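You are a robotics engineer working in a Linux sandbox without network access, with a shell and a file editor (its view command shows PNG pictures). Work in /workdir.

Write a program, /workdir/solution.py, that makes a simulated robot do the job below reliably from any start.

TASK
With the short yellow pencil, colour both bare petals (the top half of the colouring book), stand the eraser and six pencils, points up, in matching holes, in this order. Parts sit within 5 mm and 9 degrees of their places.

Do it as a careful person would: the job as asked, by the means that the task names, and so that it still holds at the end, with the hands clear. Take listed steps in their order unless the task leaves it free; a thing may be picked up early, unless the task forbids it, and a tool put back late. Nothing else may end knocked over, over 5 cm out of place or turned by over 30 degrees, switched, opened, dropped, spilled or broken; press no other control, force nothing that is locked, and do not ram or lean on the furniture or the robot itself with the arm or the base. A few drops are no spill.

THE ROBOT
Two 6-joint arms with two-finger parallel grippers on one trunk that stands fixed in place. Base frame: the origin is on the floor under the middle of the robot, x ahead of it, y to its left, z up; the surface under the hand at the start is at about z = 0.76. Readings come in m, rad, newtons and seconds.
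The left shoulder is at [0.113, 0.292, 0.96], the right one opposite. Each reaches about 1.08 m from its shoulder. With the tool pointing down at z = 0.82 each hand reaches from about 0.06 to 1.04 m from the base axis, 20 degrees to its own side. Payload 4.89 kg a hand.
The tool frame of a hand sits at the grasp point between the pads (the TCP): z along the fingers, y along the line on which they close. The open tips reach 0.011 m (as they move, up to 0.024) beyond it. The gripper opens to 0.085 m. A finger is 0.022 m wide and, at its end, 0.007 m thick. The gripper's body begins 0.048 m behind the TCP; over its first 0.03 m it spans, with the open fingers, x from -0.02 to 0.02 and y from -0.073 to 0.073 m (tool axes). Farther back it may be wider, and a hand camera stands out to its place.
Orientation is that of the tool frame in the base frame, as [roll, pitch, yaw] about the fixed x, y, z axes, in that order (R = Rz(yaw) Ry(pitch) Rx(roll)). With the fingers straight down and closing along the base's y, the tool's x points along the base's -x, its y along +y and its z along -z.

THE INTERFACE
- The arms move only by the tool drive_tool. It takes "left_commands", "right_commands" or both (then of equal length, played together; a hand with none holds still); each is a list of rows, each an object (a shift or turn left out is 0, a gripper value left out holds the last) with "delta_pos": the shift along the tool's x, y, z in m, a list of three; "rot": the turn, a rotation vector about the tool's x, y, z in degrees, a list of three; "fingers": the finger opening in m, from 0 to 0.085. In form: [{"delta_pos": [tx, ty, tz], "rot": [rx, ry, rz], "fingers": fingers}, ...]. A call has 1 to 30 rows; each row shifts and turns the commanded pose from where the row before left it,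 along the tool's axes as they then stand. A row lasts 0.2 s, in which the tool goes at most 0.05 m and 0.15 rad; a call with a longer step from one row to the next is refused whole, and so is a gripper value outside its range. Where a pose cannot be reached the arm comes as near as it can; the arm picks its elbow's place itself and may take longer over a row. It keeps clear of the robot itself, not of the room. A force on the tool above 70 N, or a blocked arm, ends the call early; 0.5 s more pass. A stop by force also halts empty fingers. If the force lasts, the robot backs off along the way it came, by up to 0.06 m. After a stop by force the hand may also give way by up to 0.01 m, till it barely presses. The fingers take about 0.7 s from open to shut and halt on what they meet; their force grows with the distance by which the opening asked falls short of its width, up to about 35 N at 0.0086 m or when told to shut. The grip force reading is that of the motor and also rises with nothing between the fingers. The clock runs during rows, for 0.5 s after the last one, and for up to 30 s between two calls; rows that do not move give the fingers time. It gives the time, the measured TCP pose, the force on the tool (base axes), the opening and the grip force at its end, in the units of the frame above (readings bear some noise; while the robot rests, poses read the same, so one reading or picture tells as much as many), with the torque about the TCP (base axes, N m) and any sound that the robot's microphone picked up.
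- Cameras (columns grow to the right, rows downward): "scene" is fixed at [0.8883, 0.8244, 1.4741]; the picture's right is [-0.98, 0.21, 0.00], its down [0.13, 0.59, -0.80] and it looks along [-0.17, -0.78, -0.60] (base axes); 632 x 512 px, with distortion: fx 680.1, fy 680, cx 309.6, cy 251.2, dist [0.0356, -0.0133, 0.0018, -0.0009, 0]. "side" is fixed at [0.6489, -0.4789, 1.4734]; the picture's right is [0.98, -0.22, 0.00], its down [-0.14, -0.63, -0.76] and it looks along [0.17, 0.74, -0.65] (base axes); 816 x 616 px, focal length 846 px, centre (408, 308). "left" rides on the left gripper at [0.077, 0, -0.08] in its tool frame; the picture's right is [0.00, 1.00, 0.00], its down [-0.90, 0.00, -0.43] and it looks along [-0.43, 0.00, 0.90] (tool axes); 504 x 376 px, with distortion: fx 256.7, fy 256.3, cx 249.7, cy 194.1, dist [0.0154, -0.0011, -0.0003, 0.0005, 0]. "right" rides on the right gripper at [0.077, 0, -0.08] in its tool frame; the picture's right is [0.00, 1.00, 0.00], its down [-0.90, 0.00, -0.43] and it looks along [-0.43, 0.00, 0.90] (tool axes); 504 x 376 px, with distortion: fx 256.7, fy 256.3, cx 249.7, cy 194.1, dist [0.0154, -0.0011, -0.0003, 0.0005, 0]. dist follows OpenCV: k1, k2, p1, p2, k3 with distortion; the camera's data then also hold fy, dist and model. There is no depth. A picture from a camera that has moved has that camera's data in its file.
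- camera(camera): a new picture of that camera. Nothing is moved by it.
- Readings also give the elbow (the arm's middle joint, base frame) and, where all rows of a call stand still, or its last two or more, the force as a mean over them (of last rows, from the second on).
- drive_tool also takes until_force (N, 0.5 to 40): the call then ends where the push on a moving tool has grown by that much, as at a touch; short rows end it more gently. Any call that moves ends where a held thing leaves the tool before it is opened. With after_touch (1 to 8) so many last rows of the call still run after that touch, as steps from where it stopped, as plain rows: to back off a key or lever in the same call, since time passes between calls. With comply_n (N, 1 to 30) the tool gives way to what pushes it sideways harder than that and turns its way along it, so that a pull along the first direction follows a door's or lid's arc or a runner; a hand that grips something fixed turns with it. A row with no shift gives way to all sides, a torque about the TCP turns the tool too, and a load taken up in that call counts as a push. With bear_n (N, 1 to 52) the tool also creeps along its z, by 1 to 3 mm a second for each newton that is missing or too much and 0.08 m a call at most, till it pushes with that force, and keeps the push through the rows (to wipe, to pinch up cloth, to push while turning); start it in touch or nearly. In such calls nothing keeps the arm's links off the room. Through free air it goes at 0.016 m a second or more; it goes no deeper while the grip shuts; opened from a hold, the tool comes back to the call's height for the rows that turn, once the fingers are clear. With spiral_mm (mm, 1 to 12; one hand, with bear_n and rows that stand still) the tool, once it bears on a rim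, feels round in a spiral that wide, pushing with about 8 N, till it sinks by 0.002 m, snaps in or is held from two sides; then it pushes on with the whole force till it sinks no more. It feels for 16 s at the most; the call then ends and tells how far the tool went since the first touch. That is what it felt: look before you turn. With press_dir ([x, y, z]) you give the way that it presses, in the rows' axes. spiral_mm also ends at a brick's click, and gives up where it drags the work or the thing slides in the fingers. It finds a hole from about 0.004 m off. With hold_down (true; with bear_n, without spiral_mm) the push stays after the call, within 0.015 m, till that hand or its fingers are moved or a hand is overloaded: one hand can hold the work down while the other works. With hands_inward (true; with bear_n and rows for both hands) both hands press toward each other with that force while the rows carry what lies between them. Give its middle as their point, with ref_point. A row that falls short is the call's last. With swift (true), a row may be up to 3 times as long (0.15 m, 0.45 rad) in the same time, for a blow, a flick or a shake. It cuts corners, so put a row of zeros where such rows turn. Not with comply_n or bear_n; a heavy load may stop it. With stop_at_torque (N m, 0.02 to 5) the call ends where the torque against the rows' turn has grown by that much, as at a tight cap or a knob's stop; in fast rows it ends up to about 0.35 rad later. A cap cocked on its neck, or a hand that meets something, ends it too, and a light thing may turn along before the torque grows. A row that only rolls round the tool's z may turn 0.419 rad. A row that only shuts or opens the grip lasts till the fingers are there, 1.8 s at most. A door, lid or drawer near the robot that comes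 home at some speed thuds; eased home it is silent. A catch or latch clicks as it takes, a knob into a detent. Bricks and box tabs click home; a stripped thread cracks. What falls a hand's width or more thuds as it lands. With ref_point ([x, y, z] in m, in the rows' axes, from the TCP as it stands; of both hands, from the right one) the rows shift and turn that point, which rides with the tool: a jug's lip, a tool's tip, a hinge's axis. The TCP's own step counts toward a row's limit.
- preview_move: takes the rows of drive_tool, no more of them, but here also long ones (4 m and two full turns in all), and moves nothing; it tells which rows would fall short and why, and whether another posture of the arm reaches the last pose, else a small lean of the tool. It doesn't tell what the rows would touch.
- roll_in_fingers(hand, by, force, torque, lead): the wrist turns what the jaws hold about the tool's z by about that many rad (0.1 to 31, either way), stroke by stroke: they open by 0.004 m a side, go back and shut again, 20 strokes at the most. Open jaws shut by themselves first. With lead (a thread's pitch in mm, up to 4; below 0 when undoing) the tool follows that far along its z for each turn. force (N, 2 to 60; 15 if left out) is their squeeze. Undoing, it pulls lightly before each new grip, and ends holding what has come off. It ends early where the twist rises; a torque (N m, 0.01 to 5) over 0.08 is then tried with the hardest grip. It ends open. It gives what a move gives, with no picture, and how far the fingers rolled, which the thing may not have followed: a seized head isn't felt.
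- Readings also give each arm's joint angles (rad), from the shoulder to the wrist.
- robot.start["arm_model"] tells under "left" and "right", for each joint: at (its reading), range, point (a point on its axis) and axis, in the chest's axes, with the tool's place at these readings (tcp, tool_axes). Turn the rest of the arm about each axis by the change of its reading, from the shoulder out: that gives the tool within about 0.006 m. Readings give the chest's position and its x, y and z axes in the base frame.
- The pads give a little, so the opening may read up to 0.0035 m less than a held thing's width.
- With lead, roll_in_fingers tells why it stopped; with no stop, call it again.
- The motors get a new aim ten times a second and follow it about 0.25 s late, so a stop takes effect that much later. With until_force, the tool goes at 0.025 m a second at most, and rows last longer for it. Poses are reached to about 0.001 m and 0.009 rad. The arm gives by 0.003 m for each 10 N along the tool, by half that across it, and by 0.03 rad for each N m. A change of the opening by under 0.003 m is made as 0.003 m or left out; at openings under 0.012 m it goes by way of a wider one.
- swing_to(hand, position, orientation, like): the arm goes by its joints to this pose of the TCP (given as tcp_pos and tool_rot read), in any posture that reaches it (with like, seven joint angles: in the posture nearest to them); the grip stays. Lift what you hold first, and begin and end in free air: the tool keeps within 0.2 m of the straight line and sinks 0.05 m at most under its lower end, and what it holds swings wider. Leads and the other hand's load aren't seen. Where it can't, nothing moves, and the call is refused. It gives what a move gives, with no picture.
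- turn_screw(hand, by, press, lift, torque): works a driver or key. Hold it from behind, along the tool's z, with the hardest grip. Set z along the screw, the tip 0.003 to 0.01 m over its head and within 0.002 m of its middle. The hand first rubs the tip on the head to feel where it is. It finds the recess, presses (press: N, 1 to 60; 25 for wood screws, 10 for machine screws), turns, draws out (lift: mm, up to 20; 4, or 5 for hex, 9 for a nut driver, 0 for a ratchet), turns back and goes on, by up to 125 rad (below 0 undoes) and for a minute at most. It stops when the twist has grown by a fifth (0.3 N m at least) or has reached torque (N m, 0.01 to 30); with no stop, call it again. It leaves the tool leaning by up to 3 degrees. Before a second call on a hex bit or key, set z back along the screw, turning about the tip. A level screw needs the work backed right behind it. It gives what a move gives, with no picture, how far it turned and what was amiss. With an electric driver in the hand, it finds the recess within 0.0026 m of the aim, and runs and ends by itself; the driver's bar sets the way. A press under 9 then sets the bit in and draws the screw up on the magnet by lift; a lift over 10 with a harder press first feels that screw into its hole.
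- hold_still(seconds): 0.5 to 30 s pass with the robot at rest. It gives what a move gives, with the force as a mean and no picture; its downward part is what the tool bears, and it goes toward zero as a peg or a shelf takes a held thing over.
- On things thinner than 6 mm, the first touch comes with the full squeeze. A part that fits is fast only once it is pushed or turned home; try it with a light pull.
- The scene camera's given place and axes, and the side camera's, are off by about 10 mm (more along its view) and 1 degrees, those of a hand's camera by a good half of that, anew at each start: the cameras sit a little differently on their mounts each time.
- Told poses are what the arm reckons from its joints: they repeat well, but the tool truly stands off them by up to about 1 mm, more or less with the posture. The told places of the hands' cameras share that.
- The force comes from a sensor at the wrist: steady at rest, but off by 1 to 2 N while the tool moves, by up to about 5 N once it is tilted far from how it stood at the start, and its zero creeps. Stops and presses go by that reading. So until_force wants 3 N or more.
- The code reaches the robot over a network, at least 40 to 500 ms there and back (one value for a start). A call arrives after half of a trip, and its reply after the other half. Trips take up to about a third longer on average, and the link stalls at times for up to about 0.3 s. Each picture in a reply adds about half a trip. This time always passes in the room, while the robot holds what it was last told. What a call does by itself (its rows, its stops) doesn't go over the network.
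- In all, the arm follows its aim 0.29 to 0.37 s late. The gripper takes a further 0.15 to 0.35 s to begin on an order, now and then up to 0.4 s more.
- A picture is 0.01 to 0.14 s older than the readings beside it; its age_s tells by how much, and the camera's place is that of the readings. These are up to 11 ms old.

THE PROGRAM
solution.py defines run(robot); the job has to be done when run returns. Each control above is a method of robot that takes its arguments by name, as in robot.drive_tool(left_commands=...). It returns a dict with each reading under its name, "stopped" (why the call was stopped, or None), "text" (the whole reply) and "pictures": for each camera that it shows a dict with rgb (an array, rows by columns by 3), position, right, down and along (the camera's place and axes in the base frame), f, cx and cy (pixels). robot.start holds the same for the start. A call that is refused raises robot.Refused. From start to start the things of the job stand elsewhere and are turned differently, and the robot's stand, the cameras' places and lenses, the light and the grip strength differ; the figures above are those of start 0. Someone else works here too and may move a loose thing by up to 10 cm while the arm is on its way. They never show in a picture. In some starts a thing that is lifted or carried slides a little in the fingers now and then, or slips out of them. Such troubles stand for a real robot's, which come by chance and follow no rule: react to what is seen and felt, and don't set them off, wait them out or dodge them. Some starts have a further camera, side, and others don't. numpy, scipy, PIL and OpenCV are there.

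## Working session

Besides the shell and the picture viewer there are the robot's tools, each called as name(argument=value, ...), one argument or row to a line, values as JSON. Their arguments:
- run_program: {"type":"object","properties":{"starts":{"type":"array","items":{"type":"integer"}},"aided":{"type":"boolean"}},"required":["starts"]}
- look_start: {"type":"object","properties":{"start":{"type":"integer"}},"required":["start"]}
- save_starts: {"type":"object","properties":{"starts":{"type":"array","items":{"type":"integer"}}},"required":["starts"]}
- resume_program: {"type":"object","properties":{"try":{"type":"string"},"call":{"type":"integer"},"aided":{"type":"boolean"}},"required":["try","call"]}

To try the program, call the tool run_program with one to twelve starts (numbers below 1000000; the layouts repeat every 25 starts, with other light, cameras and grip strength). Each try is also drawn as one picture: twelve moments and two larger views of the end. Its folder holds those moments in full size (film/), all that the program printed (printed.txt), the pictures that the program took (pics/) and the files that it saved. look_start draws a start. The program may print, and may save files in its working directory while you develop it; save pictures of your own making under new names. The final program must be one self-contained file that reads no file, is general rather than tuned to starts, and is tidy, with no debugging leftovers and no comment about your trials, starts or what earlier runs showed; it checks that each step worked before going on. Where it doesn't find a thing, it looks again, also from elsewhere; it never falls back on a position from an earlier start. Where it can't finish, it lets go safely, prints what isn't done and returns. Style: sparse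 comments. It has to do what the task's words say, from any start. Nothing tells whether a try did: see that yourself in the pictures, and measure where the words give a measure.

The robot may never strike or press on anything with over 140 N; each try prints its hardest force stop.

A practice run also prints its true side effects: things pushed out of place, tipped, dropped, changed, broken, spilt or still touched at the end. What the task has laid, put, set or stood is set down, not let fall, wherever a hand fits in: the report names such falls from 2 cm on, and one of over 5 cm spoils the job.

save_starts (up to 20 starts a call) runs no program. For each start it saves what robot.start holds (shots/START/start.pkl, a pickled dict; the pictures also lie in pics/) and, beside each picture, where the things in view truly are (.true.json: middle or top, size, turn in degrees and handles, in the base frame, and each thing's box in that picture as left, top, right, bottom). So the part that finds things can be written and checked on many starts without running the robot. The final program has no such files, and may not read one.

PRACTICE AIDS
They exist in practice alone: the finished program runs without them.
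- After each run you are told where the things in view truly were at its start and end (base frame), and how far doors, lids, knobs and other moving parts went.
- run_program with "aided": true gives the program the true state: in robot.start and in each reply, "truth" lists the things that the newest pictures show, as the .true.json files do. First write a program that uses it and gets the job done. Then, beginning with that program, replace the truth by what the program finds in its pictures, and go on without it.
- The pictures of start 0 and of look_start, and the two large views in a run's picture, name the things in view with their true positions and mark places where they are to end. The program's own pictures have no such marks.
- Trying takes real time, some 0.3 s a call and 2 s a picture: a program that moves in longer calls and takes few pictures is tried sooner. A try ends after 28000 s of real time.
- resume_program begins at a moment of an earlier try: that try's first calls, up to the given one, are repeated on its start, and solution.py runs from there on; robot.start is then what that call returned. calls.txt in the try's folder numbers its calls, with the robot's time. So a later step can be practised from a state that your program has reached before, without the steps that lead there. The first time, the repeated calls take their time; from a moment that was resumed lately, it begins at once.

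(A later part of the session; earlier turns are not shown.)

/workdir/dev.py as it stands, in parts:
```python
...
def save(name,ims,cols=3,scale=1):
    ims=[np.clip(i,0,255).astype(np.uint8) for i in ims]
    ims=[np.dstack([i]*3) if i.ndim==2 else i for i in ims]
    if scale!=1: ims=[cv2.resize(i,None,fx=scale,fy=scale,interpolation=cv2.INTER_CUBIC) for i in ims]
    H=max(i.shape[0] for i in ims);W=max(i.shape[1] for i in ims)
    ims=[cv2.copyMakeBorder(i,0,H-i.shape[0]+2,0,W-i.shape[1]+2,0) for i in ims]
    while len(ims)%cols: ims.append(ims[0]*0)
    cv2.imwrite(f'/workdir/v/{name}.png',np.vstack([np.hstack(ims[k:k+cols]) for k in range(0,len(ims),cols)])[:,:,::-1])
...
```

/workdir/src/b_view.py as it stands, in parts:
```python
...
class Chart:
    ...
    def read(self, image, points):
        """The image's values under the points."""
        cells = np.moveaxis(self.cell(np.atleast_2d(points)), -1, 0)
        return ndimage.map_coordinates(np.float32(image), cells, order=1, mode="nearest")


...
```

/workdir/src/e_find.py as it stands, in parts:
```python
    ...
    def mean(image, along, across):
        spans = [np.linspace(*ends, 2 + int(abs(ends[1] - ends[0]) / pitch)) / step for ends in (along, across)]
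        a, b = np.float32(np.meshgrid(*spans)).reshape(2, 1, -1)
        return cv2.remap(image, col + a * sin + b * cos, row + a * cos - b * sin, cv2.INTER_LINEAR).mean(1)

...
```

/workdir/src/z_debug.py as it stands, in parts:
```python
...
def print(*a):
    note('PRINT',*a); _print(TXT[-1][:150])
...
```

run_program(
  starts=[107,108,110,111,112,113,114,115,116,117],
)

```text
start 107: the program ran to its end; ended at 1492 s after 768 calls; force stops 0; side effects: none; picture: runs/039_start107/film.png
truly, at the start (base frame, m): short yellow pencil middle [0.738, 0.028, 0.768], turned -40.0 degrees; top half of the colouring book middle [0.746, -0.031, 0.764], turned to -0.0 degrees (shut 0.0, open 178.0); white eraser middle [0.806, 0.197, 0.766], turned 99.0 degrees; short red pencil middle [0.744, 0.16, 0.763], turned -82.0 degrees; short green pencil middle [0.67, 0.17, 0.763], turned -8.0 degrees; short blue pencil middle [0.573, 0.233, 0.763], turned -68.0 degrees; short grey pencil middle [0.671, 0.226, 0.763], turned 8.0 degrees; worn orange pencil middle [0.577, 0.127, 0.763], turned 120.0 degrees; pencil tin lid middle [0.673, 0.39, 0.778], turned to -0.0 degrees (shut 0.0, open 112.0); blue pencil tin middle [0.675, 0.39, 0.768], turned -90.0 degrees; rubber stamp middle [0.66, 0.59, 0.798], turned -82.0 degrees; pearl hair pin middle [0.732, -0.161, 0.763], turned -90.0 degrees; pearl hair pin middle [0.643, -0.252, 0.763], turned -20.0 degrees; sharpener switch middle [0.692, -0.372, 0.87], slid to 0.0 (shut 0.0, open 0.016); colouring book middle [0.744, -0.014, 0.761], turned -90.0 degrees; red fabric rose middle [0.782, -0.189, 0.783], turned -90.0 degrees
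truly, at the end (base frame, m): short yellow pencil middle [0.863, 0.246, 0.814], turned -4.0 degrees; top half of the colouring book middle [0.746, -0.031, 0.764], turned to -0.0 degrees (shut 0.0, open 178.0); white eraser middle [0.862, 0.124, 0.801], turned -82.0 degrees; short red pencil middle [0.862, 0.227, 0.814], turned 36.0 degrees; short green pencil middle [0.862, 0.206, 0.814], turned 112.0 degrees; short blue pencil middle [0.862, 0.186, 0.814], turned -8.0 degrees; short grey pencil middle [0.862, 0.166, 0.814], turned 94.0 degrees; worn orange pencil middle [0.862, 0.146, 0.808], turned -158.0 degrees; rubber stamp middle [0.66, 0.59, 0.798], turned -82.0 degrees; sharpener switch middle [0.692, -0.372, 0.87], slid to 0.0 (shut 0.0, open 0.016); electric pencil sharpener middle [0.665, -0.38, 0.812], turned -90.0 degrees; shavings drawer middle [0.647, -0.38, 0.784], slid to 0.0 (shut 0.0, open 0.042); pencil tin lid middle [0.673, 0.39, 0.778], turned to -0.0 degrees (shut 0.0, open 112.0); blue pencil tin middle [0.675, 0.39, 0.768], turned -90.0 degrees; plywood plaque middle [0.66, -0.695, 0.762], turned -84.0 degrees; pearl hair pin middle [0.643, -0.252, 0.763], turned -20.0 degrees
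truly, parts that move: top half of the colouring book turns from 0 (shut) to 178 (open) degrees: -0 at the start, -0 to -0 on the way, -0 at the end; pencil tin lid turns from 0 (shut) to 112 (open) degrees: -0 at the start, -0 to -0 on the way, -0 at the end; sharpener switch slides from 0 (shut) to 16 (open) mm: 0 at the start, 0 to 0 on the way, 0 at the end; shavings drawer slides from 0 (shut) to 42 (open) mm: 0 at the start, 0 to 0 on the way, 0 at the end; ink pad lid turns from 0 (shut) to 112 (open) degrees: -0 at the start, -0 to -0 on the way, -0 at the end
stow: the blue pencil slipped from the fingers
stow: the green pencil slipped from the fingers
stow: the red pencil slipped from the fingers
rise: stopped in row 1 (left hand): the held thing left the tool; the commanded pose is now the measured one
Done.

start 108: the program ran to its end; ended at 1087 s after 626 calls; force stops 0; side effects: none; picture: runs/039_start108/film.png
truly, at the start (base frame, m): short yellow pencil middle [0.749, -0.178, 0.768], turned 50.0 degrees; top half of the colouring book middle [0.846, -0.231, 0.764], turned to -0.0 degrees (shut 0.0, open 178.0); white eraser middle [0.823, -0.05, 0.766], turned -152.0 degrees; short red pencil middle [0.685, -0.233, 0.763], turned -55.0 degrees; short green pencil middle [0.69, -0.156, 0.765], turned 25.0 degrees; short blue pencil middle [0.642, 0.021, 0.763], turned 79.0 degrees; short grey pencil middle [0.689, -0.053, 0.763], turned -14.0 degrees; worn orange pencil middle [0.865, 0.02, 0.763], turned 159.0 degrees; pencil tin lid middle [0.773, 0.19, 0.778], turned to -0.0 degrees (shut 0.0, open 112.0); blue pencil tin middle [0.775, 0.19, 0.768], turned -90.0 degrees; rubber stamp middle [0.76, 0.39,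 0.798], turned -82.0 degrees; sharpener switch middle [0.792, -0.572, 0.87], slid to 0.0 (shut 0.0, open 0.016); pearl hair pin middle [0.743, -0.452, 0.763], turned -20.0 degrees; electric pencil sharpener middle [0.765, -0.58, 0.812], turned -90.0 degrees; shavings drawer middle [0.747, -0.58, 0.784], slid to 0.0 (shut 0.0, open 0.042); pencil shaving middle [0.935, 0.134, 0.767], turned 50.0 degrees
truly, at the end (base frame, m): short yellow pencil middle [0.962, 0.046, 0.814], turned 115.0 degrees; top half of the colouring book middle [0.848, -0.231, 0.764], turned to -0.0 degrees (shut 0.0, open 178.0); white eraser middle [0.961, -0.078, 0.801], turned -105.0 degrees; short red pencil middle [0.962, 0.026, 0.814], turned 79.0 degrees; short green pencil middle [0.962, 0.005, 0.814], turned 77.0 degrees; short blue pencil middle [0.962, -0.014, 0.814], turned 90.0 degrees; short grey pencil middle [0.962, -0.034, 0.814], turned 77.0 degrees; worn orange pencil middle [0.962, -0.055, 0.808], turned 174.0 degrees; sharpener switch middle [0.792, -0.572, 0.87], slid to 0.0 (shut 0.0, open 0.016); shavings drawer middle [0.747, -0.58, 0.784], slid to 0.0 (shut 0.0, open 0.042); electric pencil sharpener middle [0.765, -0.58, 0.812], turned -90.0 degrees; pearl hair pin middle [0.743, -0.452, 0.763], turned -20.0 degrees; rubber stamp middle [0.76, 0.39, 0.798], turned -82.0 degrees
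truly, parts that move: top half of the colouring book turns from 0 (shut) to 178 (open) degrees: -0 at the start, -0 to -0 on the way, -0 at the end; pencil tin lid turns from 0 (shut) to 112 (open) degrees: -0 at the start, -0 to -0 on the way, -0 at the end; sharpener switch slides from 0 (shut) to 16 (open) mm: 0 at the start, 0 to 0 on the way, 0 at the end; shavings drawer slides from 0 (shut) to 42 (open) mm: 0 at the start, 0 to 0 on the way, 0 at the end; ink pad lid turns from 0 (shut) to 112 (open) degrees: -0 at the start, -0 to -0 on the way, -0 at the end
Done.

start 110: the program ran to its end; ended at 1063 s after 657 calls; force stops 0; side effects: none; picture: runs/039_start110/film.png
truly, at the start (base frame, m): short yellow pencil middle [0.863, 0.083, 0.763], turned -5.0 degrees; top half of the colouring book middle [0.846, -0.181, 0.764], turned to -0.0 degrees (shut 0.0, open 178.0); white eraser middle [0.675, -0.13, 0.766], turned 102.0 degrees; short red pencil middle [0.778, 0.042, 0.763], turned 5.0 degrees; short green pencil middle [0.868, 0.005, 0.763], turned -7.0 degrees; short blue pencil middle [0.685, 0.069, 0.763], turned -117.0 degrees; short grey pencil middle [0.788, 0.11, 0.763], turned 4.0 degrees; worn orange pencil middle [0.88, -0.033, 0.763], turned -170.0 degrees; pearl hair pin middle [0.743, -0.402, 0.763], turned -20.0 degrees; pearl hair pin middle [0.832, -0.311, 0.763], turned -90.0 degrees; rubber stamp middle [0.76, 0.44, 0.798], turned -82.0 degrees; sharpener switch middle [0.792, -0.522, 0.87], slid to 0.0 (shut 0.0, open 0.016); pencil tin lid middle [0.773, 0.24, 0.778], turned to -0.0 degrees (shut 0.0, open 112.0); white fabric blossom middle [0.842, -0.381, 0.769], turned -90.0 degrees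; blue pencil tin middle [0.775, 0.24, 0.768], turned -90.0 degrees; red fabric rose middle [0.882, -0.339, 0.783], turned -90.0 degrees
truly, at the end (base frame, m): short yellow pencil middle [0.962, 0.096, 0.814], turned 57.0 degrees; top half of the colouring book middle [0.847, -0.182, 0.764], turned to -0.0 degrees (shut 0.0, open 178.0); white eraser middle [0.962, -0.028, 0.801], turned -82.0 degrees; short red pencil middle [0.962, 0.076, 0.814], turned 62.0 degrees; short green pencil middle [0.962, 0.056, 0.814], turned 56.0 degrees; short blue pencil middle [0.961, 0.036, 0.814], turned 116.0 degrees; short grey pencil middle [0.962, 0.016, 0.814], turned 122.0 degrees; worn orange pencil middle [0.961, -0.005, 0.808], turned 91.0 degrees; shavings drawer middle [0.747, -0.53, 0.784], slid to 0.0 (shut 0.0, open 0.042); sharpener switch middle [0.792, -0.522, 0.87], slid to 0.0 (shut 0.0, open 0.016); electric pencil sharpener middle [0.765, -0.53, 0.812], turned -90.0 degrees; rubber stamp middle [0.76, 0.44, 0.798], turned -82.0 degrees; pearl hair pin middle [0.743, -0.402, 0.763], turned -20.0 degrees
truly, parts that move: top half of the colouring book turns from 0 (shut) to 178 (open) degrees: -0 at the start, -0 to -0 on the way, -0 at the end; sharpener switch slides from 0 (shut) to 16 (open) mm: 0 at the start, 0 to 0 on the way, 0 at the end; pencil tin lid turns from 0 (shut) to 112 (open) degrees: -0 at the start, -0 to -0 on the way, -0 at the end; shavings drawer slides from 0 (shut) to 42 (open) mm: 0 at the start, 0 to 0 on the way, 0 at the end; ink pad lid turns from 0 (shut) to 112 (open) degrees: -0 at the start, -0 to -0 on the way, -0 at the end
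Done.

start 111: the program ran to its end; ended at 1170 s after 674 calls; force stops 0; side effects: none; picture: runs/039_start111/film.png
truly, at the start (base frame, m): short yellow pencil middle [0.56, 0.094, 0.763], turned 170.0 degrees; top half of the colouring book middle [0.76, -0.078, 0.764], turned to -0.0 degrees (shut 0.0, open 178.0); white eraser middle [0.55, 0.207, 0.766], turned 79.0 degrees; short red pencil middle [0.781, 0.15, 0.763], turned 53.0 degrees; short green pencil middle [0.766, 0.079, 0.763], turned 17.0 degrees; short blue pencil middle [0.646, 0.16, 0.763], turned 0.0 degrees; short grey pencil middle [0.658, 0.216, 0.763], turned -17.0 degrees; worn orange pencil middle [0.665, 0.12, 0.763], turned 24.0 degrees; rubber stamp middle [0.66, 0.54, 0.798], turned -82.0 degrees; pencil tin lid middle [0.673, 0.34, 0.778], turned to -0.0 degrees (shut 0.0, open 112.0); blue pencil tin middle [0.675, 0.34, 0.768], turned -90.0 degrees; pearl hair pin middle [0.732, -0.21, 0.763], turned -90.0 degrees; pencil shaving middle [0.835, 0.284, 0.767], turned 50.0 degrees; colouring book middle [0.758, -0.06, 0.761], turned -90.0 degrees; pencil shaving middle [0.826, 0.266, 0.767], turned 120.0 degrees; white dish middle [0.84, 0.27, 0.774], turned -90.0 degrees
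truly, at the end (base frame, m): short yellow pencil middle [0.862, 0.196, 0.814], turned 176.0 degrees; top half of the colouring book middle [0.761, -0.078, 0.764], turned to -0.0 degrees (shut 0.0, open 178.0); white eraser middle [0.862, 0.073, 0.801], turned -78.0 degrees; short red pencil middle [0.862, 0.176, 0.814], turned 49.0 degrees; short green pencil middle [0.862, 0.157, 0.814], turned 72.0 degrees; short blue pencil middle [0.862, 0.136, 0.814], turned 89.0 degrees; short grey pencil middle [0.862, 0.116, 0.814], turned 79.0 degrees; worn orange pencil middle [0.862, 0.096, 0.808], turned 148.0 degrees; sharpener switch middle [0.692, -0.422, 0.87], slid to 0.0 (shut 0.0, open 0.016); electric pencil sharpener middle [0.665, -0.43, 0.812], turned -90.0 degrees; rubber stamp middle [0.66, 0.54, 0.798], turned -82.0 degrees; shavings drawer middle [0.647, -0.43, 0.784], slid to 0.0 (shut 0.0, open 0.042); pencil tin lid middle [0.673, 0.34, 0.778], turned to -0.0 degrees (shut 0.0, open 112.0); pearl hair pin middle [0.643, -0.302, 0.763], turned -20.0 degrees; blue pencil tin middle [0.675, 0.34, 0.768], turned -90.0 degrees; plywood plaque middle [0.66, -0.745, 0.762], turned -84.0 degrees
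truly, parts that move: top half of the colouring book turns from 0 (shut) to 178 (open) degrees: -0 at the start, -0 to -0 on the way, -0 at the end; pencil tin lid turns from 0 (shut) to 112 (open) degrees: -0 at the start, -0 to -0 on the way, -0 at the end; sharpener switch slides from 0 (shut) to 16 (open) mm: 0 at the start, 0 to 0 on the way, 0 at the end; shavings drawer slides from 0 (shut) to 42 (open) mm: 0 at the start, 0 to 0 on the way, 0 at the end; ink pad lid turns from 0 (shut) to 112 (open) degrees: -0 at the start, -0 to -0 on the way, -0 at the end
stow: missed the red pencil
Done.

start 112: the program ran to its end; ended at 1159 s after 666 calls; force stops 0; side effects: none; picture: runs/039_start112/film.png
truly, at the start (base frame, m): short yellow pencil middle [0.706, 0.074, 0.763], turned -145.0 degrees; top half of the colouring book middle [0.796, -0.081, 0.764], turned to -0.0 degrees (shut 0.0, open 178.0); white eraser middle [0.817, 0.126, 0.766], turned 78.0 degrees; short red pencil middle [0.688, 0.14, 0.763], turned -2.0 degrees; short green pencil middle [0.596, 0.072, 0.763], turned -99.0 degrees; short blue pencil middle [0.677, 0.171, 0.763], turned -1.0 degrees; short grey pencil middle [0.674, 0.213, 0.763], turned 25.0 degrees; worn orange pencil middle [0.673, 0.087, 0.763], turned 10.0 degrees; pencil tin lid middle [0.723, 0.34, 0.778], turned to -0.0 degrees (shut 0.0, open 112.0); rubber stamp middle [0.71, 0.54, 0.798], turned -82.0 degrees; blue pencil tin middle [0.725, 0.34, 0.768], turned -90.0 degrees; pearl hair pin middle [0.693, -0.302, 0.763], turned -20.0 degrees; pearl hair pin middle [0.782, -0.211, 0.763], turned -90.0 degrees; colouring book middle [0.794, -0.064, 0.761], turned -90.0 degrees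; red fabric rose middle [0.832, -0.239, 0.783], turned -90.0 degrees; white fabric blossom middle [0.792, -0.281, 0.769], turned -90.0 degrees
truly, at the end (base frame, m): short yellow pencil middle [0.912, 0.196, 0.814], turned 48.0 degrees; top half of the colouring book middle [0.796, -0.082, 0.764], turned to -0.0 degrees (shut 0.0, open 178.0); white eraser middle [0.912, 0.073, 0.801], turned -97.0 degrees; short red pencil middle [0.912, 0.176, 0.814], turned 73.0 degrees; short green pencil middle [0.912, 0.156, 0.814], turned 54.0 degrees; short blue pencil middle [0.912, 0.136, 0.814], turned 87.0 degrees; short grey pencil middle [0.912, 0.116, 0.814], turned 103.0 degrees; worn orange pencil middle [0.912, 0.096, 0.808], turned -144.0 degrees; rubber stamp middle [0.71, 0.54, 0.798], turned -82.0 degrees; sharpener switch middle [0.742, -0.422, 0.87], slid to 0.0 (shut 0.0, open 0.016); electric pencil sharpener middle [0.715, -0.43, 0.812], turned -90.0 degrees; shavings drawer middle [0.697, -0.43, 0.784], slid to 0.0 (shut 0.0, open 0.042); pearl hair pin middle [0.693, -0.302, 0.763], turned -20.0 degrees; pencil tin lid middle [0.723, 0.34, 0.778], turned to -0.0 degrees (shut 0.0, open 112.0); blue pencil tin middle [0.725, 0.34, 0.768], turned -90.0 degrees; plywood plaque middle [0.71, -0.745, 0.762], turned -84.0 degrees
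truly, parts that move: top half of the colouring book turns from 0 (shut) to 178 (open) degrees: -0 at the start, -0 to -0 on the way, -0 at the end; pencil tin lid turns from 0 (shut) to 112 (open) degrees: -0 at the start, -0 to -0 on the way, -0 at the end; sharpener switch slides from 0 (shut) to 16 (open) mm: 0 at the start, 0 to 0 on the way, 0 at the end; shavings drawer slides from 0 (shut) to 42 (open) mm: 0 at the start, 0 to 0 on the way, 0 at the end; ink pad lid turns from 0 (shut) to 112 (open) degrees: -0 at the start, -0 to -0 on the way, -0 at the end
stow: missed the grey pencil
Done.

start 113: the program ran to its end; ended at 1039 s after 646 calls; force stops 0; side effects: none; picture: runs/039_start113/film.png
truly, at the start (base frame, m): short yellow pencil middle [0.716, -0.175, 0.768], turned 24.0 degrees; top half of the colouring book middle [0.746, -0.231, 0.764], turned to -0.0 degrees (shut 0.0, open 178.0); white eraser middle [0.559, -0.081, 0.766], turned -29.0 degrees; short red pencil middle [0.631, -0.028, 0.763], turned 98.0 degrees; short green pencil middle [0.578, 0.03, 0.763], turned 64.0 degrees; short blue pencil middle [0.579, -0.179, 0.763], turned -79.0 degrees; short grey pencil middle [0.744, -0.013, 0.763], turned -98.0 degrees; worn orange pencil middle [0.708, 0.068, 0.763], turned -23.0 degrees; pencil tin lid middle [0.673, 0.19, 0.778], turned to -0.0 degrees (shut 0.0, open 112.0); blue pencil tin middle [0.675, 0.19, 0.768], turned -90.0 degrees; rubber stamp middle [0.66, 0.39, 0.798], turned -82.0 degrees; pearl hair pin middle [0.732, -0.361, 0.763], turned -90.0 degrees; colouring book middle [0.744, -0.214, 0.761], turned -90.0 degrees; pearl hair pin middle [0.643, -0.452, 0.763], turned -20.0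 degrees; red fabric rose middle [0.782, -0.389, 0.783], turned -90.0 degrees; sharpener switch middle [0.692, -0.572, 0.87], slid to 0.0 (shut 0.0, open 0.016)
truly, at the end (base frame, m): short yellow pencil middle [0.861, 0.046, 0.814], turned -65.0 degrees; top half of the colouring book middle [0.745, -0.233, 0.764], turned to -0.0 degrees (shut 0.0, open 178.0); white eraser middle [0.862, -0.078, 0.801], turned -87.0 degrees; short red pencil middle [0.861, 0.026, 0.814], turned 86.0 degrees; short green pencil middle [0.862, 0.006, 0.814], turned 72.0 degrees; short blue pencil middle [0.862, -0.013, 0.814], turned 76.0 degrees; short grey pencil middle [0.862, -0.034, 0.814], turned 79.0 degrees; worn orange pencil middle [0.862, -0.054, 0.808], turned 166.0 degrees; sharpener switch middle [0.692, -0.572, 0.87], slid to 0.0 (shut 0.0, open 0.016); electric pencil sharpener middle [0.665, -0.58, 0.812], turned -90.0 degrees; shavings drawer middle [0.647, -0.58, 0.784], slid to 0.0 (shut 0.0, open 0.042); pearl hair pin middle [0.643, -0.452, 0.763], turned -20.0 degrees; rubber stamp middle [0.66, 0.39, 0.798], turned -82.0 degrees; pearl hair pin middle [0.732, -0.361, 0.763], turned -90.0 degrees; white fabric blossom middle [0.742, -0.431, 0.769], turned -90.0 degrees; red fabric rose middle [0.782, -0.389, 0.783], turned -90.0 degrees
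truly, parts that move: top half of the colouring book turns from 0 (shut) to 178 (open) degrees: -0 at the start, -0 to -0 on the way, -0 at the end; pencil tin lid turns from 0 (shut) to 112 (open) degrees: -0 at the start, -0 to -0 on the way, -0 at the end; sharpener switch slides from 0 (shut) to 16 (open) mm: 0 at the start, 0 to 0 on the way, 0 at the end; shavings drawer slides from 0 (shut) to 42 (open) mm: 0 at the start, 0 to 0 on the way, 0 at the end; ink pad lid turns from 0 (shut) to 112 (open) degrees: -0 at the start, -0 to -0 on the way, -0 at the end
Done.

start 114: the program ran to its end; ended at 1170 s after 698 calls; force stops 0; side effects: none; picture: runs/039_start114/film.png
truly, at the start (base frame, m): short yellow pencil middle [0.842, -0.055, 0.768], turned -116.0 degrees; top half of the colouring book middle [0.846, -0.081, 0.764], turned to -0.0 degrees (shut 0.0, open 178.0); white eraser middle [0.87, 0.105, 0.766], turned 42.0 degrees; short red pencil middle [0.776, 0.082, 0.763], turned 6.0 degrees; short green pencil middle [0.776, 0.185, 0.763], turned -25.0 degrees; short blue pencil middle [0.672, 0.128, 0.763], turned -87.0 degrees; short grey pencil middle [0.636, 0.23, 0.763], turned 145.0 degrees; worn orange pencil middle [0.644, -0.024, 0.763], turned 98.0 degrees; sharpener switch middle [0.792, -0.422, 0.87], slid to 0.0 (shut 0.0, open 0.016); pearl hair pin middle [0.743, -0.302, 0.763], turned -20.0 degrees; electric pencil sharpener middle [0.765, -0.43, 0.812], turned -90.0 degrees; pencil tin lid middle [0.773, 0.34, 0.778], turned to -0.0 degrees (shut 0.0, open 112.0); shavings drawer middle [0.747, -0.43, 0.784], slid to 0.0 (shut 0.0, open 0.042); blue pencil tin middle [0.775, 0.34, 0.768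], turned -90.0 degrees; pearl hair pin middle [0.832, -0.211, 0.763], turned -90.0 degrees; white fabric blossom middle [0.842, -0.281, 0.769], turned -90.0 degrees
truly, at the end (base frame, m): short yellow pencil middle [0.962, 0.196, 0.814], turned 63.0 degrees; top half of the colouring book middle [0.848, -0.082, 0.764], turned to -0.0 degrees (shut 0.0, open 178.0); white eraser middle [0.963, 0.073, 0.801], turned -59.0 degrees; short red pencil middle [0.962, 0.176, 0.814], turned 98.0 degrees; short green pencil middle [0.962, 0.156, 0.814], turned 65.0 degrees; short blue pencil middle [0.962, 0.136, 0.814], turned 74.0 degrees; short grey pencil middle [0.962, 0.116, 0.814], turned 96.0 degrees; worn orange pencil middle [0.962, 0.097, 0.808], turned 162.0 degrees; rubber stamp middle [0.76, 0.54, 0.798], turned -82.0 degrees; shavings drawer middle [0.747, -0.43, 0.784], slid to 0.0 (shut 0.0, open 0.042); electric pencil sharpener middle [0.765, -0.43, 0.812], turned -90.0 degrees; sharpener switch middle [0.792, -0.422, 0.87], slid to 0.0 (shut 0.0, open 0.016); pearl hair pin middle [0.743, -0.302, 0.763], turned -20.0 degrees
truly, parts that move: top half of the colouring book turns from 0 (shut) to 178 (open) degrees: -0 at the start, -0 to -0 on the way, -0 at the end; sharpener switch slides from 0 (shut) to 16 (open) mm: 0 at the start, 0 to 0 on the way, 0 at the end; pencil tin lid turns from 0 (shut) to 112 (open) degrees: -0 at the start, -0 to -0 on the way, -0 at the end; shavings drawer slides from 0 (shut) to 42 (open) mm: 0 at the start, 0 to 0 on the way, 0 at the end; ink pad lid turns from 0 (shut) to 112 (open) degrees: -0 at the start, -0 to -0 on the way, -0 at the end
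colour: the pencil has shifted in the fingers
Done.

start 115: the program ran to its end; ended at 410 s after 205 calls; force stops 0; side effects: none; picture: runs/039_start115/film.png
truly, at the start (base frame, m): short yellow pencil middle [0.786, 0.005, 0.767], turned -106.0 degrees; top half of the colouring book middle [0.896, -0.131, 0.764], turned to -0.0 degrees (shut 0.0, open 178.0); white eraser middle [0.904, 0.145, 0.766], turned 105.0 degrees; short red pencil middle [0.678, 0.117, 0.763], turned -16.0 degrees; short green pencil middle [0.678, -0.009, 0.763], turned 34.0 degrees; short blue pencil middle [0.798, 0.121, 0.763], turned 9.0 degrees; short grey pencil middle [0.826, 0.164, 0.763], turned 9.0 degrees; worn orange pencil middle [0.904, 0.053, 0.763], turned 62.0 degrees; pearl hair pin middle [0.793, -0.352, 0.763], turned -20.0 degrees; pearl hair pin middle [0.882, -0.261, 0.763], turned -90.0 degrees; sharpener switch middle [0.842, -0.472, 0.87], slid to 0.0 (shut 0.0, open 0.016); electric pencil sharpener middle [0.815, -0.48, 0.812], turned -90.0 degrees; white fabric blossom middle [0.892, -0.331, 0.769], turned -90.0 degrees; red fabric rose middle [0.932, -0.289, 0.783], turned -90.0 degrees; colouring book middle [0.894, -0.114, 0.761], turned -90.0 degrees; shavings drawer middle [0.797, -0.48, 0.784], slid to 0.0 (shut 0.0, open 0.042)
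truly, at the end (base frame, m): short yellow pencil middle [0.786, 0.005, 0.767], turned -106.0 degrees; top half of the colouring book middle [0.896, -0.131, 0.764], turned to -0.0 degrees (shut 0.0, open 178.0); white eraser middle [0.904, 0.145, 0.766], turned 105.0 degrees; short red pencil middle [0.678, 0.117, 0.763], turned -16.0 degrees; short green pencil middle [0.678, -0.009, 0.763], turned 34.0 degrees; short blue pencil middle [0.798, 0.121, 0.763], turned 9.0 degrees; short grey pencil middle [0.826, 0.164, 0.763], turned 9.0 degrees; worn orange pencil middle [0.904, 0.053, 0.763], turned 62.0 degrees; shavings drawer middle [0.797, -0.48, 0.784], slid to 0.0 (shut 0.0, open 0.042); electric pencil sharpener middle [0.815, -0.48, 0.812], turned -90.0 degrees; sharpener switch middle [0.842, -0.472, 0.87], slid to 0.0 (shut 0.0, open 0.016); rubber stamp middle [0.81, 0.49, 0.798], turned -82.0 degrees
truly, parts that move: top half of the colouring book turns from 0 (shut) to 178 (open) degrees: -0 at the start, -0 to -0 on the way, -0 at the end; sharpener switch slides from 0 (shut) to 16 (open) mm: 0 at the start, 0 to 0 on the way, 0 at the end; shavings drawer slides from 0 (shut) to 42 (open) mm: 0 at the start, 0 to 0 on the way, 0 at the end; pencil tin lid turns from 0 (shut) to 112 (open) degrees: -0 at the start, -0 to -0 on the way, -0 at the end
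survey: the book is not in sight
survey: the book is not in sight
survey: the book is not in sight
Not done: colouring the petals, standing the eraser, standing the orange pencil, standing the grey pencil, standing the blue pencil, standing the green pencil, standing the red pencil, standing the yellow pencil

start 116: the program ran to its end; ended at 1269 s after 683 calls; force stops 0; side effects: none; picture: runs/039_start116/film.png
truly, at the start (base frame, m): short yellow pencil middle [0.714, 0.023, 0.768], turned -104.0 degrees; top half of the colouring book middle [0.796, -0.081, 0.764], turned to -0.0 degrees (shut 0.0, open 178.0); white eraser middle [0.747, 0.138, 0.766], turned 13.0 degrees; short red pencil middle [0.611, -0.13, 0.763], turned 171.0 degrees; short green pencil middle [0.8, 0.075, 0.763], turned 31.0 degrees; short blue pencil middle [0.717, 0.227, 0.763], turned -179.0 degrees; short grey pencil middle [0.574, 0.145, 0.763], turned -14.0 degrees; worn orange pencil middle [0.634, 0.024, 0.763], turned 98.0 degrees; pencil tin lid middle [0.723, 0.34, 0.778], turned to -0.0 degrees (shut 0.0, open 112.0); blue pencil tin middle [0.725, 0.34, 0.768], turned -90.0 degrees; rubber stamp middle [0.71, 0.54, 0.798], turned -82.0 degrees; pearl hair pin middle [0.693, -0.302, 0.763], turned -20.0 degrees; pearl hair pin middle [0.782, -0.211, 0.763], turned -90.0 degrees; sharpener switch middle [0.742, -0.422, 0.87], slid to 0.0 (shut 0.0, open 0.016); colouring book middle [0.794, -0.064, 0.761], turned -90.0 degrees; red fabric rose middle [0.832, -0.239, 0.783], turned -90.0 degrees
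truly, at the end (base frame, m): short yellow pencil middle [0.912, 0.196, 0.814], turned 13.0 degrees; top half of the colouring book middle [0.796, -0.081, 0.764], turned to -0.0 degrees (shut 0.0, open 178.0); white eraser middle [0.912, 0.072, 0.801], turned -86.0 degrees; short red pencil middle [0.912, 0.176, 0.814], turned 123.0 degrees; short green pencil middle [0.912, 0.156, 0.814], turned 117.0 degrees; short blue pencil middle [0.912, 0.135, 0.814], turned 76.0 degrees; short grey pencil middle [0.912, 0.116, 0.814], turned 67.0 degrees; worn orange pencil middle [0.912, 0.095, 0.808], turned 163.0 degrees; sharpener switch middle [0.742, -0.422, 0.87], slid to 0.0 (shut 0.0, open 0.016); rubber stamp middle [0.71, 0.54, 0.798], turned -82.0 degrees; electric pencil sharpener middle [0.715, -0.43, 0.812], turned -90.0 degrees; shavings drawer middle [0.697, -0.43, 0.784], slid to 0.0 (shut 0.0, open 0.042); pearl hair pin middle [0.693, -0.302, 0.763], turned -20.0 degrees; pencil tin lid middle [0.723, 0.34, 0.778], turned to -0.0 degrees (shut 0.0, open 112.0); blue pencil tin middle [0.725, 0.34, 0.768], turned -90.0 degrees; plywood plaque middle [0.71, -0.745, 0.762], turned -84.0 degrees
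truly, parts that move: top half of the colouring book turns from 0 (shut) to 178 (open) degrees: -0 at the start, -0 to -0 on the way, -0 at the end; pencil tin lid turns from 0 (shut) to 112 (open) degrees: -0 at the start, -0 to -0 on the way, -0 at the end; sharpener switch slides from 0 (shut) to 16 (open) mm: 0 at the start, 0 to 0 on the way, 0 at the end; shavings drawer slides from 0 (shut) to 42 (open) mm: 0 at the start, 0 to 0 on the way, 0 at the end; ink pad lid turns from 0 (shut) to 112 (open) degrees: -0 at the start, -0 to -0 on the way, -0 at the end
Done.

start 117: the program ran to its end; ended at 1444 s after 755 calls; force stops 0; side effects: none; picture: runs/039_start117/film.png
truly, at the start (base frame, m): short yellow pencil middle [0.715, -0.078, 0.767], turned 153.0 degrees; top half of the colouring book middle [0.846, -0.131, 0.764], turned to -0.0 degrees (shut 0.0, open 178.0); white eraser middle [0.737, 0.069, 0.766], turned 138.0 degrees; short red pencil middle [0.806, 0.155, 0.763], turned 178.0 degrees; short green pencil middle [0.849, 0.031, 0.763], turned 30.0 degrees; short blue pencil middle [0.78, 0.125, 0.763], turned -2.0 degrees; short grey pencil middle [0.638, 0.148, 0.763], turned -101.0 degrees; worn orange pencil middle [0.614, -0.069, 0.763], turned -132.0 degrees; pencil tin lid middle [0.773, 0.29, 0.778], turned to -0.0 degrees (shut 0.0, open 112.0); rubber stamp middle [0.76, 0.49, 0.798], turned -82.0 degrees; blue pencil tin middle [0.775, 0.29, 0.768], turned -90.0 degrees; pencil shaving middle [0.935, 0.234, 0.767], turned 50.0 degrees; pencil shaving middle [0.926, 0.215, 0.767], turned 120.0 degrees; white dish middle [0.94, 0.22, 0.774], turned -90.0 degrees; pearl hair pin middle [0.743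, -0.352, 0.763], turned -20.0 degrees; pencil shaving middle [0.954, 0.224, 0.767], turned -20.0 degrees
truly, at the end (base frame, m): short yellow pencil middle [0.962, 0.146, 0.814], turned -65.0 degrees; top half of the colouring book middle [0.849, -0.132, 0.764], turned to -0.0 degrees (shut 0.0, open 178.0); white eraser middle [0.962, 0.023, 0.801], turned -78.0 degrees; short red pencil middle [0.961, 0.126, 0.814], turned 3.0 degrees; short green pencil middle [0.962, 0.106, 0.814], turned 44.0 degrees; short blue pencil middle [0.962, 0.086, 0.814], turned 85.0 degrees; short grey pencil middle [0.961, 0.066, 0.814], turned 21.0 degrees; worn orange pencil middle [0.962, 0.046, 0.808], turned 150.0 degrees; shavings drawer middle [0.747, -0.48, 0.784], slid to 0.0 (shut 0.0, open 0.042); electric pencil sharpener middle [0.765, -0.48, 0.812], turned -90.0 degrees; sharpener switch middle [0.792, -0.472, 0.87], slid to 0.0 (shut 0.0, open 0.016); rubber stamp middle [0.76, 0.49, 0.798], turned -82.0 degrees; pearl hair pin middle [0.743, -0.352, 0.763], turned -20.0 degrees
truly, parts that move: top half of the colouring book turns from 0 (shut) to 178 (open) degrees: -0 at the start, -0 to -0 on the way, -0 at the end; pencil tin lid turns from 0 (shut) to 112 (open) degrees: -0 at the start, -0 to -0 on the way, -0 at the end; sharpener switch slides from 0 (shut) to 16 (open) mm: 0 at the start, 0 to 0 on the way, 0 at the end; shavings drawer slides from 0 (shut) to 42 (open) mm: 0 at the start, 0 to 0 on the way, 0 at the end; ink pad lid turns from 0 (shut) to 112 (open) degrees: -0 at the start, -0 to -0 on the way, -0 at the end
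colour: the pencil has shifted in the fingers
colour: the pencil has shifted in the fingers
stow: the eraser slipped from the fingers
stow: the grey pencil slipped from the fingers
stow: the yellow pencil slipped from the fingers
Done.
```

```bash
cd /workdir && ls runs/039_start115/pics | head -6; ls runs/039_start115/pics | wc -l; python - <<'EOF'
from dev import *
import glob
fs=sorted(glob.glob('runs/039_start115/pics/*.png')+glob.glob('runs/039_start115/pics/*.jpg'))
fs=[f for f in fs if 'left' in f or 'right' in f]
print(len(fs),[f.split('/')[-1] for f in fs[:16]])
print(open(fs[3].rsplit('.',1)[0]+'.json').read()[:500])
save('a',[cv2.imread(fs[k])[:,:,::-1] for k in (2,5,8,12,15,18)],3,0.8)
EOF
```

```text
000_left.json
000_left.png
000_right.json
000_right.png
000_scene.json
000_scene.png
188
92 ['000_left.png', '000_right.png', '003_right.png', '006_right.png', '009_right.png', '011_right.png', '015_right.png', '018_right.png', '021_right.png', '023_right.png', '026_right.png', '028_right.png', '032_left.png', '035_left.png', '037_left.png', '040_left.png']
{"position": [0.8105, -0.3005, 0.956], "right": [-0.9633, -0.0465, -0.2645], "down": [-0.2022, 0.7735, 0.6007], "along": [0.1766, 0.6322, -0.7544], "f": 256.7, "cx": 249.7, "cy": 194.1, "fy": 256.3, "dist": [0.0154, -0.0011, -0.0003, 0.0005, 0], "model": "radial", "age_s": 0.099}
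```

View /workdir/v/a.png

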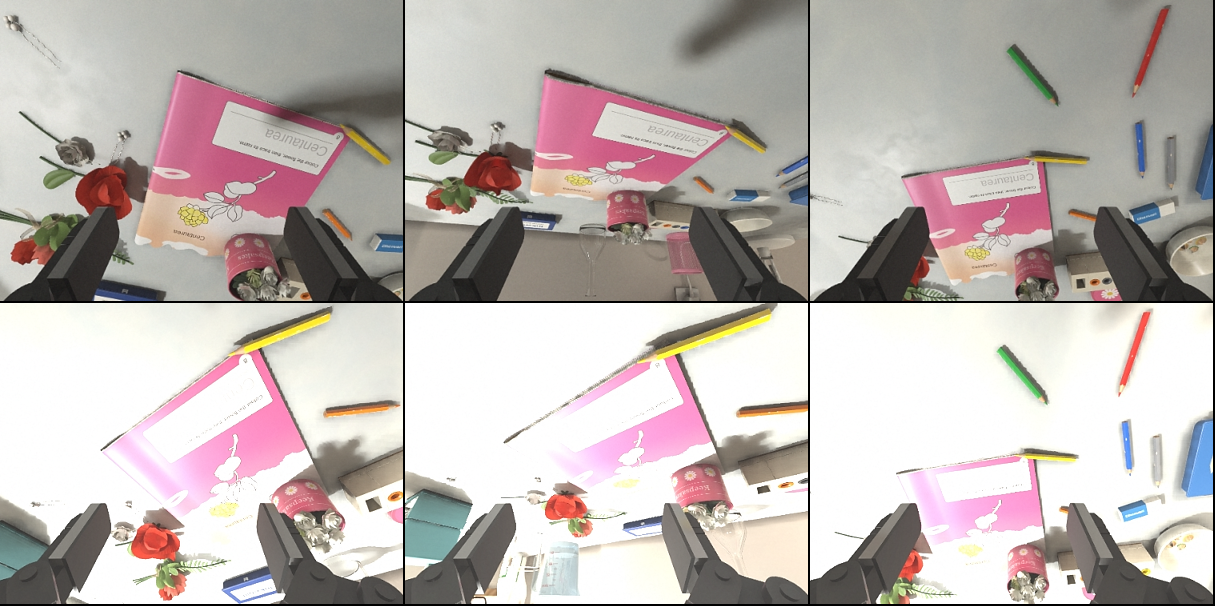

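save_starts(
  starts=[1000,1001,1002,1003,1004,1005,1006,1007,1008,1009,1010,1011,1012,1013,1014,1015,1016,1017,1018,1019],
)

```text
shots/1000: start.pkl, pics/000_scene.true.json, pics/000_right.true.json, pics/000_left.true.json, pics/000_side.true.json
shots/1001: start.pkl, pics/000_scene.true.json, pics/000_right.true.json, pics/000_left.true.json, pics/000_side.true.json
shots/1002: start.pkl, pics/000_scene.true.json, pics/000_right.true.json, pics/000_left.true.json, pics/000_side.true.json
shots/1003: start.pkl, pics/000_scene.true.json, pics/000_right.true.json, pics/000_left.true.json, pics/000_side.true.json
shots/1004: start.pkl, pics/000_scene.true.json, pics/000_right.true.json, pics/000_left.true.json, pics/000_side.true.json
shots/1005: start.pkl, pics/000_scene.true.json, pics/000_right.true.json, pics/000_left.true.json, pics/000_side.true.json
shots/1006: start.pkl, pics/000_scene.true.json, pics/000_right.true.json, pics/000_left.true.json, pics/000_side.true.json
shots/1007: start.pkl, pics/000_scene.true.json, pics/000_right.true.json, pics/000_left.true.json, pics/000_side.true.json
shots/1008: start.pkl, pics/000_scene.true.json, pics/000_right.true.json, pics/000_left.true.json, pics/000_side.true.json
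shots/1009: start.pkl, pics/000_scene.true.json, pics/000_right.true.json, pics/000_left.true.json, pics/000_side.true.json
shots/1010: start.pkl, pics/000_scene.true.json, pics/000_right.true.json, pics/000_left.true.json, pics/000_side.true.json
shots/1011: start.pkl, pics/000_scene.true.json, pics/000_right.true.json, pics/000_left.true.json, pics/000_side.true.json
shots/1012: start.pkl, pics/000_scene.true.json, pics/000_right.true.json, pics/000_left.true.json, pics/000_side.true.json
shots/1013: start.pkl, pics/000_scene.true.json, pics/000_right.true.json, pics/000_left.true.json, pics/000_side.true.json
shots/1014: start.pkl, pics/000_scene.true.json, pics/000_right.true.json, pics/000_left.true.json, pics/000_side.true.json
shots/1015: start.pkl, pics/000_scene.true.json, pics/000_right.true.json, pics/000_left.true.json, pics/000_side.true.json
shots/1016: start.pkl, pics/000_scene.true.json, pics/000_right.true.json, pics/000_left.true.json, pics/000_side.true.json
shots/1017: start.pkl, pics/000_scene.true.json, pics/000_right.true.json, pics/000_left.true.json, pics/000_side.true.json
shots/1018: start.pkl, pics/000_scene.true.json, pics/000_right.true.json, pics/000_left.true.json, pics/000_side.true.json
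shots/1019: start.pkl, pics/000_scene.true.json, pics/000_right.true.json, pics/000_left.true.json, pics/000_side.true.json
```

```bash
cd /workdir && cat > expo.py <<'EOF'
import glob,cv2,numpy as np,sys,re
seen={}
for d in glob.glob('runs/*_start*')+glob.glob('shots/*'):
    s=int(re.findall(r'\d+',d)[-1])
    if s in seen: continue
    try:
        r=[]
        for h in ('left','right'):
            im=cv2.imread(sorted(glob.glob(f'{d}/pics/*_{h}.png'))[0])[:260]
            r+=[int(np.percentile(im.mean(-1),70)),round(float((im.max(-1)>=253).mean()),2)]
        seen[s]=r
    except Exception as e: pass
a=np.array(list(seen.values())); print(len(a),'starts')
print('level pct',np.percentile(a[:,[0,2]],[0,5,25,50,75,90,95,100]))
print('bright',[(s,r) for s,r in sorted(seen.items()) if max(r[1],r[3])>0.08 or max(r[0],r[2])>228])
print('dark',[(s,r) for s,r in sorted(seen.items()) if min(r[0],r[2])<95])
EOF
python expo.py
```

```text
82 starts
level pct [134.  151.  171.  189.  199.  217.4 228.  254. ]
bright [(7, [241, 0.28, 163, 0.0]), (12, [236, 0.21, 134, 0.0]), (13, [189, 0.03, 213, 0.2]), (32, [253, 0.4, 165, 0.0]), (68, [198, 0.0, 218, 0.2]), (77, [230, 0.06, 225, 0.12]), (115, [254, 0.54, 210, 0.05]), (1005, [163, 0.0, 240, 0.26]), (1009, [233, 0.05, 196, 0.0]), (1016, [228, 0.11, 191, 0.0]), (1019, [245, 0.4, 171, 0.0])]
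dark []
```

save_starts(
  starts=[115,1020,1021,1022,1023,1024,1025,1026,1027,1028,1029,1030,1031,1032,1033,1034,1035,1036,1037,1038],
)

```text
shots/115: start.pkl, pics/000_scene.true.json, pics/000_right.true.json, pics/000_left.true.json, pics/000_side.true.json
shots/1020: start.pkl, pics/000_scene.true.json, pics/000_right.true.json, pics/000_left.true.json, pics/000_side.true.json
shots/1021: start.pkl, pics/000_scene.true.json, pics/000_right.true.json, pics/000_left.true.json, pics/000_side.true.json
shots/1022: start.pkl, pics/000_scene.true.json, pics/000_right.true.json, pics/000_left.true.json, pics/000_side.true.json
shots/1023: start.pkl, pics/000_scene.true.json, pics/000_right.true.json, pics/000_left.true.json, pics/000_side.true.json
shots/1024: start.pkl, pics/000_scene.true.json, pics/000_right.true.json, pics/000_left.true.json, pics/000_side.true.json
shots/1025: start.pkl, pics/000_scene.true.json, pics/000_right.true.json, pics/000_left.true.json, pics/000_side.true.json
shots/1026: start.pkl, pics/000_scene.true.json, pics/000_right.true.json, pics/000_left.true.json, pics/000_side.true.json
shots/1027: start.pkl, pics/000_scene.true.json, pics/000_right.true.json, pics/000_left.true.json, pics/000_side.true.json
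shots/1028: start.pkl, pics/000_scene.true.json, pics/000_right.true.json, pics/000_left.true.json, pics/000_side.true.json
shots/1029: start.pkl, pics/000_scene.true.json, pics/000_right.true.json, pics/000_left.true.json, pics/000_side.true.json
shots/1030: start.pkl, pics/000_scene.true.json, pics/000_right.true.json, pics/000_left.true.json, pics/000_side.true.json
shots/1031: start.pkl, pics/000_scene.true.json, pics/000_right.true.json, pics/000_left.true.json, pics/000_side.true.json
shots/1032: start.pkl, pics/000_scene.true.json, pics/000_right.true.json, pics/000_left.true.json, pics/000_side.true.json
shots/1033: start.pkl, pics/000_scene.true.json, pics/000_right.true.json, pics/000_left.true.json, pics/000_side.true.json
shots/1034: start.pkl, pics/000_scene.true.json, pics/000_right.true.json, pics/000_left.true.json, pics/000_side.true.json
shots/1035: start.pkl, pics/000_scene.true.json, pics/000_right.true.json, pics/000_left.true.json, pics/000_side.true.json
shots/1036: start.pkl, pics/000_scene.true.json, pics/000_right.true.json, pics/000_left.true.json, pics/000_side.true.json
shots/1037: start.pkl, pics/000_scene.true.json, pics/000_right.true.json, pics/000_left.true.json, pics/000_side.true.json
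shots/1038: start.pkl, pics/000_scene.true.json, pics/000_right.true.json, pics/000_left.true.json, pics/000_side.true.json
```

save_starts(
  starts=[1039,1040,1041,1042,1043,1044,1045,1046,1047,1048,1049,1050,1051,1052,1053,1054,1055,1056,1057,1058],
)

```text
shots/1039: start.pkl, pics/000_scene.true.json, pics/000_right.true.json, pics/000_left.true.json, pics/000_side.true.json
shots/1040: start.pkl, pics/000_scene.true.json, pics/000_right.true.json, pics/000_left.true.json, pics/000_side.true.json
shots/1041: start.pkl, pics/000_scene.true.json, pics/000_right.true.json, pics/000_left.true.json, pics/000_side.true.json
shots/1042: start.pkl, pics/000_scene.true.json, pics/000_right.true.json, pics/000_left.true.json, pics/000_side.true.json
shots/1043: start.pkl, pics/000_scene.true.json, pics/000_right.true.json, pics/000_left.true.json, pics/000_side.true.json
shots/1044: start.pkl, pics/000_scene.true.json, pics/000_right.true.json, pics/000_left.true.json, pics/000_side.true.json
shots/1045: start.pkl, pics/000_scene.true.json, pics/000_right.true.json, pics/000_left.true.json, pics/000_side.true.json
shots/1046: start.pkl, pics/000_scene.true.json, pics/000_right.true.json, pics/000_left.true.json, pics/000_side.true.json
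shots/1047: start.pkl, pics/000_scene.true.json, pics/000_right.true.json, pics/000_left.true.json, pics/000_side.true.json
shots/1048: start.pkl, pics/000_scene.true.json, pics/000_right.true.json, pics/000_left.true.json, pics/000_side.true.json
shots/1049: start.pkl, pics/000_scene.true.json, pics/000_right.true.json, pics/000_left.true.json, pics/000_side.true.json
shots/1050: start.pkl, pics/000_scene.true.json, pics/000_right.true.json, pics/000_left.true.json, pics/000_side.true.json
shots/1051: start.pkl, pics/000_scene.true.json, pics/000_right.true.json, pics/000_left.true.json, pics/000_side.true.json
shots/1052: start.pkl, pics/000_scene.true.json, pics/000_right.true.json, pics/000_left.true.json, pics/000_side.true.json
shots/1053: start.pkl, pics/000_scene.true.json, pics/000_right.true.json, pics/000_left.true.json, pics/000_side.true.json
shots/1054: start.pkl, pics/000_scene.true.json, pics/000_right.true.json, pics/000_left.true.json, pics/000_side.true.json
shots/1055: start.pkl, pics/000_scene.true.json, pics/000_right.true.json, pics/000_left.true.json, pics/000_side.true.json
shots/1056: start.pkl, pics/000_scene.true.json, pics/000_right.true.json, pics/000_left.true.json, pics/000_side.true.json
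shots/1057: start.pkl, pics/000_scene.true.json, pics/000_right.true.json, pics/000_left.true.json, pics/000_side.true.json
shots/1058: start.pkl, pics/000_scene.true.json, pics/000_right.true.json, pics/000_left.true.json, pics/000_side.true.json
```

save_starts(
  starts=[1059,1060,1061,1062,1063,1064,1065,1066,1067,1068,1069,1070,1071,1072,1073,1074,1075,1076,1077,1078],
)

```text
shots/1059: start.pkl, pics/000_scene.true.json, pics/000_right.true.json, pics/000_left.true.json, pics/000_side.true.json
shots/1060: start.pkl, pics/000_scene.true.json, pics/000_right.true.json, pics/000_left.true.json, pics/000_side.true.json
shots/1061: start.pkl, pics/000_scene.true.json, pics/000_right.true.json, pics/000_left.true.json, pics/000_side.true.json
shots/1062: start.pkl, pics/000_scene.true.json, pics/000_right.true.json, pics/000_left.true.json, pics/000_side.true.json
shots/1063: start.pkl, pics/000_scene.true.json, pics/000_right.true.json, pics/000_left.true.json, pics/000_side.true.json
shots/1064: start.pkl, pics/000_scene.true.json, pics/000_right.true.json, pics/000_left.true.json, pics/000_side.true.json
shots/1065: start.pkl, pics/000_scene.true.json, pics/000_right.true.json, pics/000_left.true.json, pics/000_side.true.json
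shots/1066: start.pkl, pics/000_scene.true.json, pics/000_right.true.json, pics/000_left.true.json, pics/000_side.true.json
shots/1067: start.pkl, pics/000_scene.true.json, pics/000_right.true.json, pics/000_left.true.json, pics/000_side.true.json
shots/1068: start.pkl, pics/000_scene.true.json, pics/000_right.true.json, pics/000_left.true.json, pics/000_side.true.json
shots/1069: start.pkl, pics/000_scene.true.json, pics/000_right.true.json, pics/000_left.true.json, pics/000_side.true.json
shots/1070: start.pkl, pics/000_scene.true.json, pics/000_right.true.json, pics/000_left.true.json, pics/000_side.true.json
shots/1071: start.pkl, pics/000_scene.true.json, pics/000_right.true.json, pics/000_left.true.json, pics/000_side.true.json
shots/1072: start.pkl, pics/000_scene.true.json, pics/000_right.true.json, pics/000_left.true.json, pics/000_side.true.json
shots/1073: start.pkl, pics/000_scene.true.json, pics/000_right.true.json, pics/000_left.true.json, pics/000_side.true.json
shots/1074: start.pkl, pics/000_scene.true.json, pics/000_right.true.json, pics/000_left.true.json, pics/000_side.true.json
shots/1075: start.pkl, pics/000_scene.true.json, pics/000_right.true.json, pics/000_left.true.json, pics/000_side.true.json
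shots/1076: start.pkl, pics/000_scene.true.json, pics/000_right.true.json, pics/000_left.true.json, pics/000_side.true.json
shots/1077: start.pkl, pics/000_scene.true.json, pics/000_right.true.json, pics/000_left.true.json, pics/000_side.true.json
shots/1078: start.pkl, pics/000_scene.true.json, pics/000_right.true.json, pics/000_left.true.json, pics/000_side.true.json
```

```bash
cd /workdir && sed -i 's/>0.08 or max(r\[0\],r\[2\])>228/>0.18/' expo.py && python expo.py
```

```text
141 starts
level pct [134.   151.05 172.   189.   201.   218.9  229.9  254.  ]
bright [(7, [241, 0.28, 163, 0.0]), (12, [236, 0.21, 134, 0.0]), (13, [189, 0.03, 213, 0.2]), (32, [253, 0.4, 165, 0.0]), (68, [198, 0.0, 218, 0.2]), (115, [254, 0.54, 210, 0.05]), (1005, [163, 0.0, 240, 0.26]), (1019, [245, 0.4, 171, 0.0]), (1020, [243, 0.23, 171, 0.0]), (1050, [212, 0.0, 228, 0.23]), (1057, [248, 0.38, 194, 0.03]), (1062, [237, 0.19, 211, 0.03])]
dark []
```

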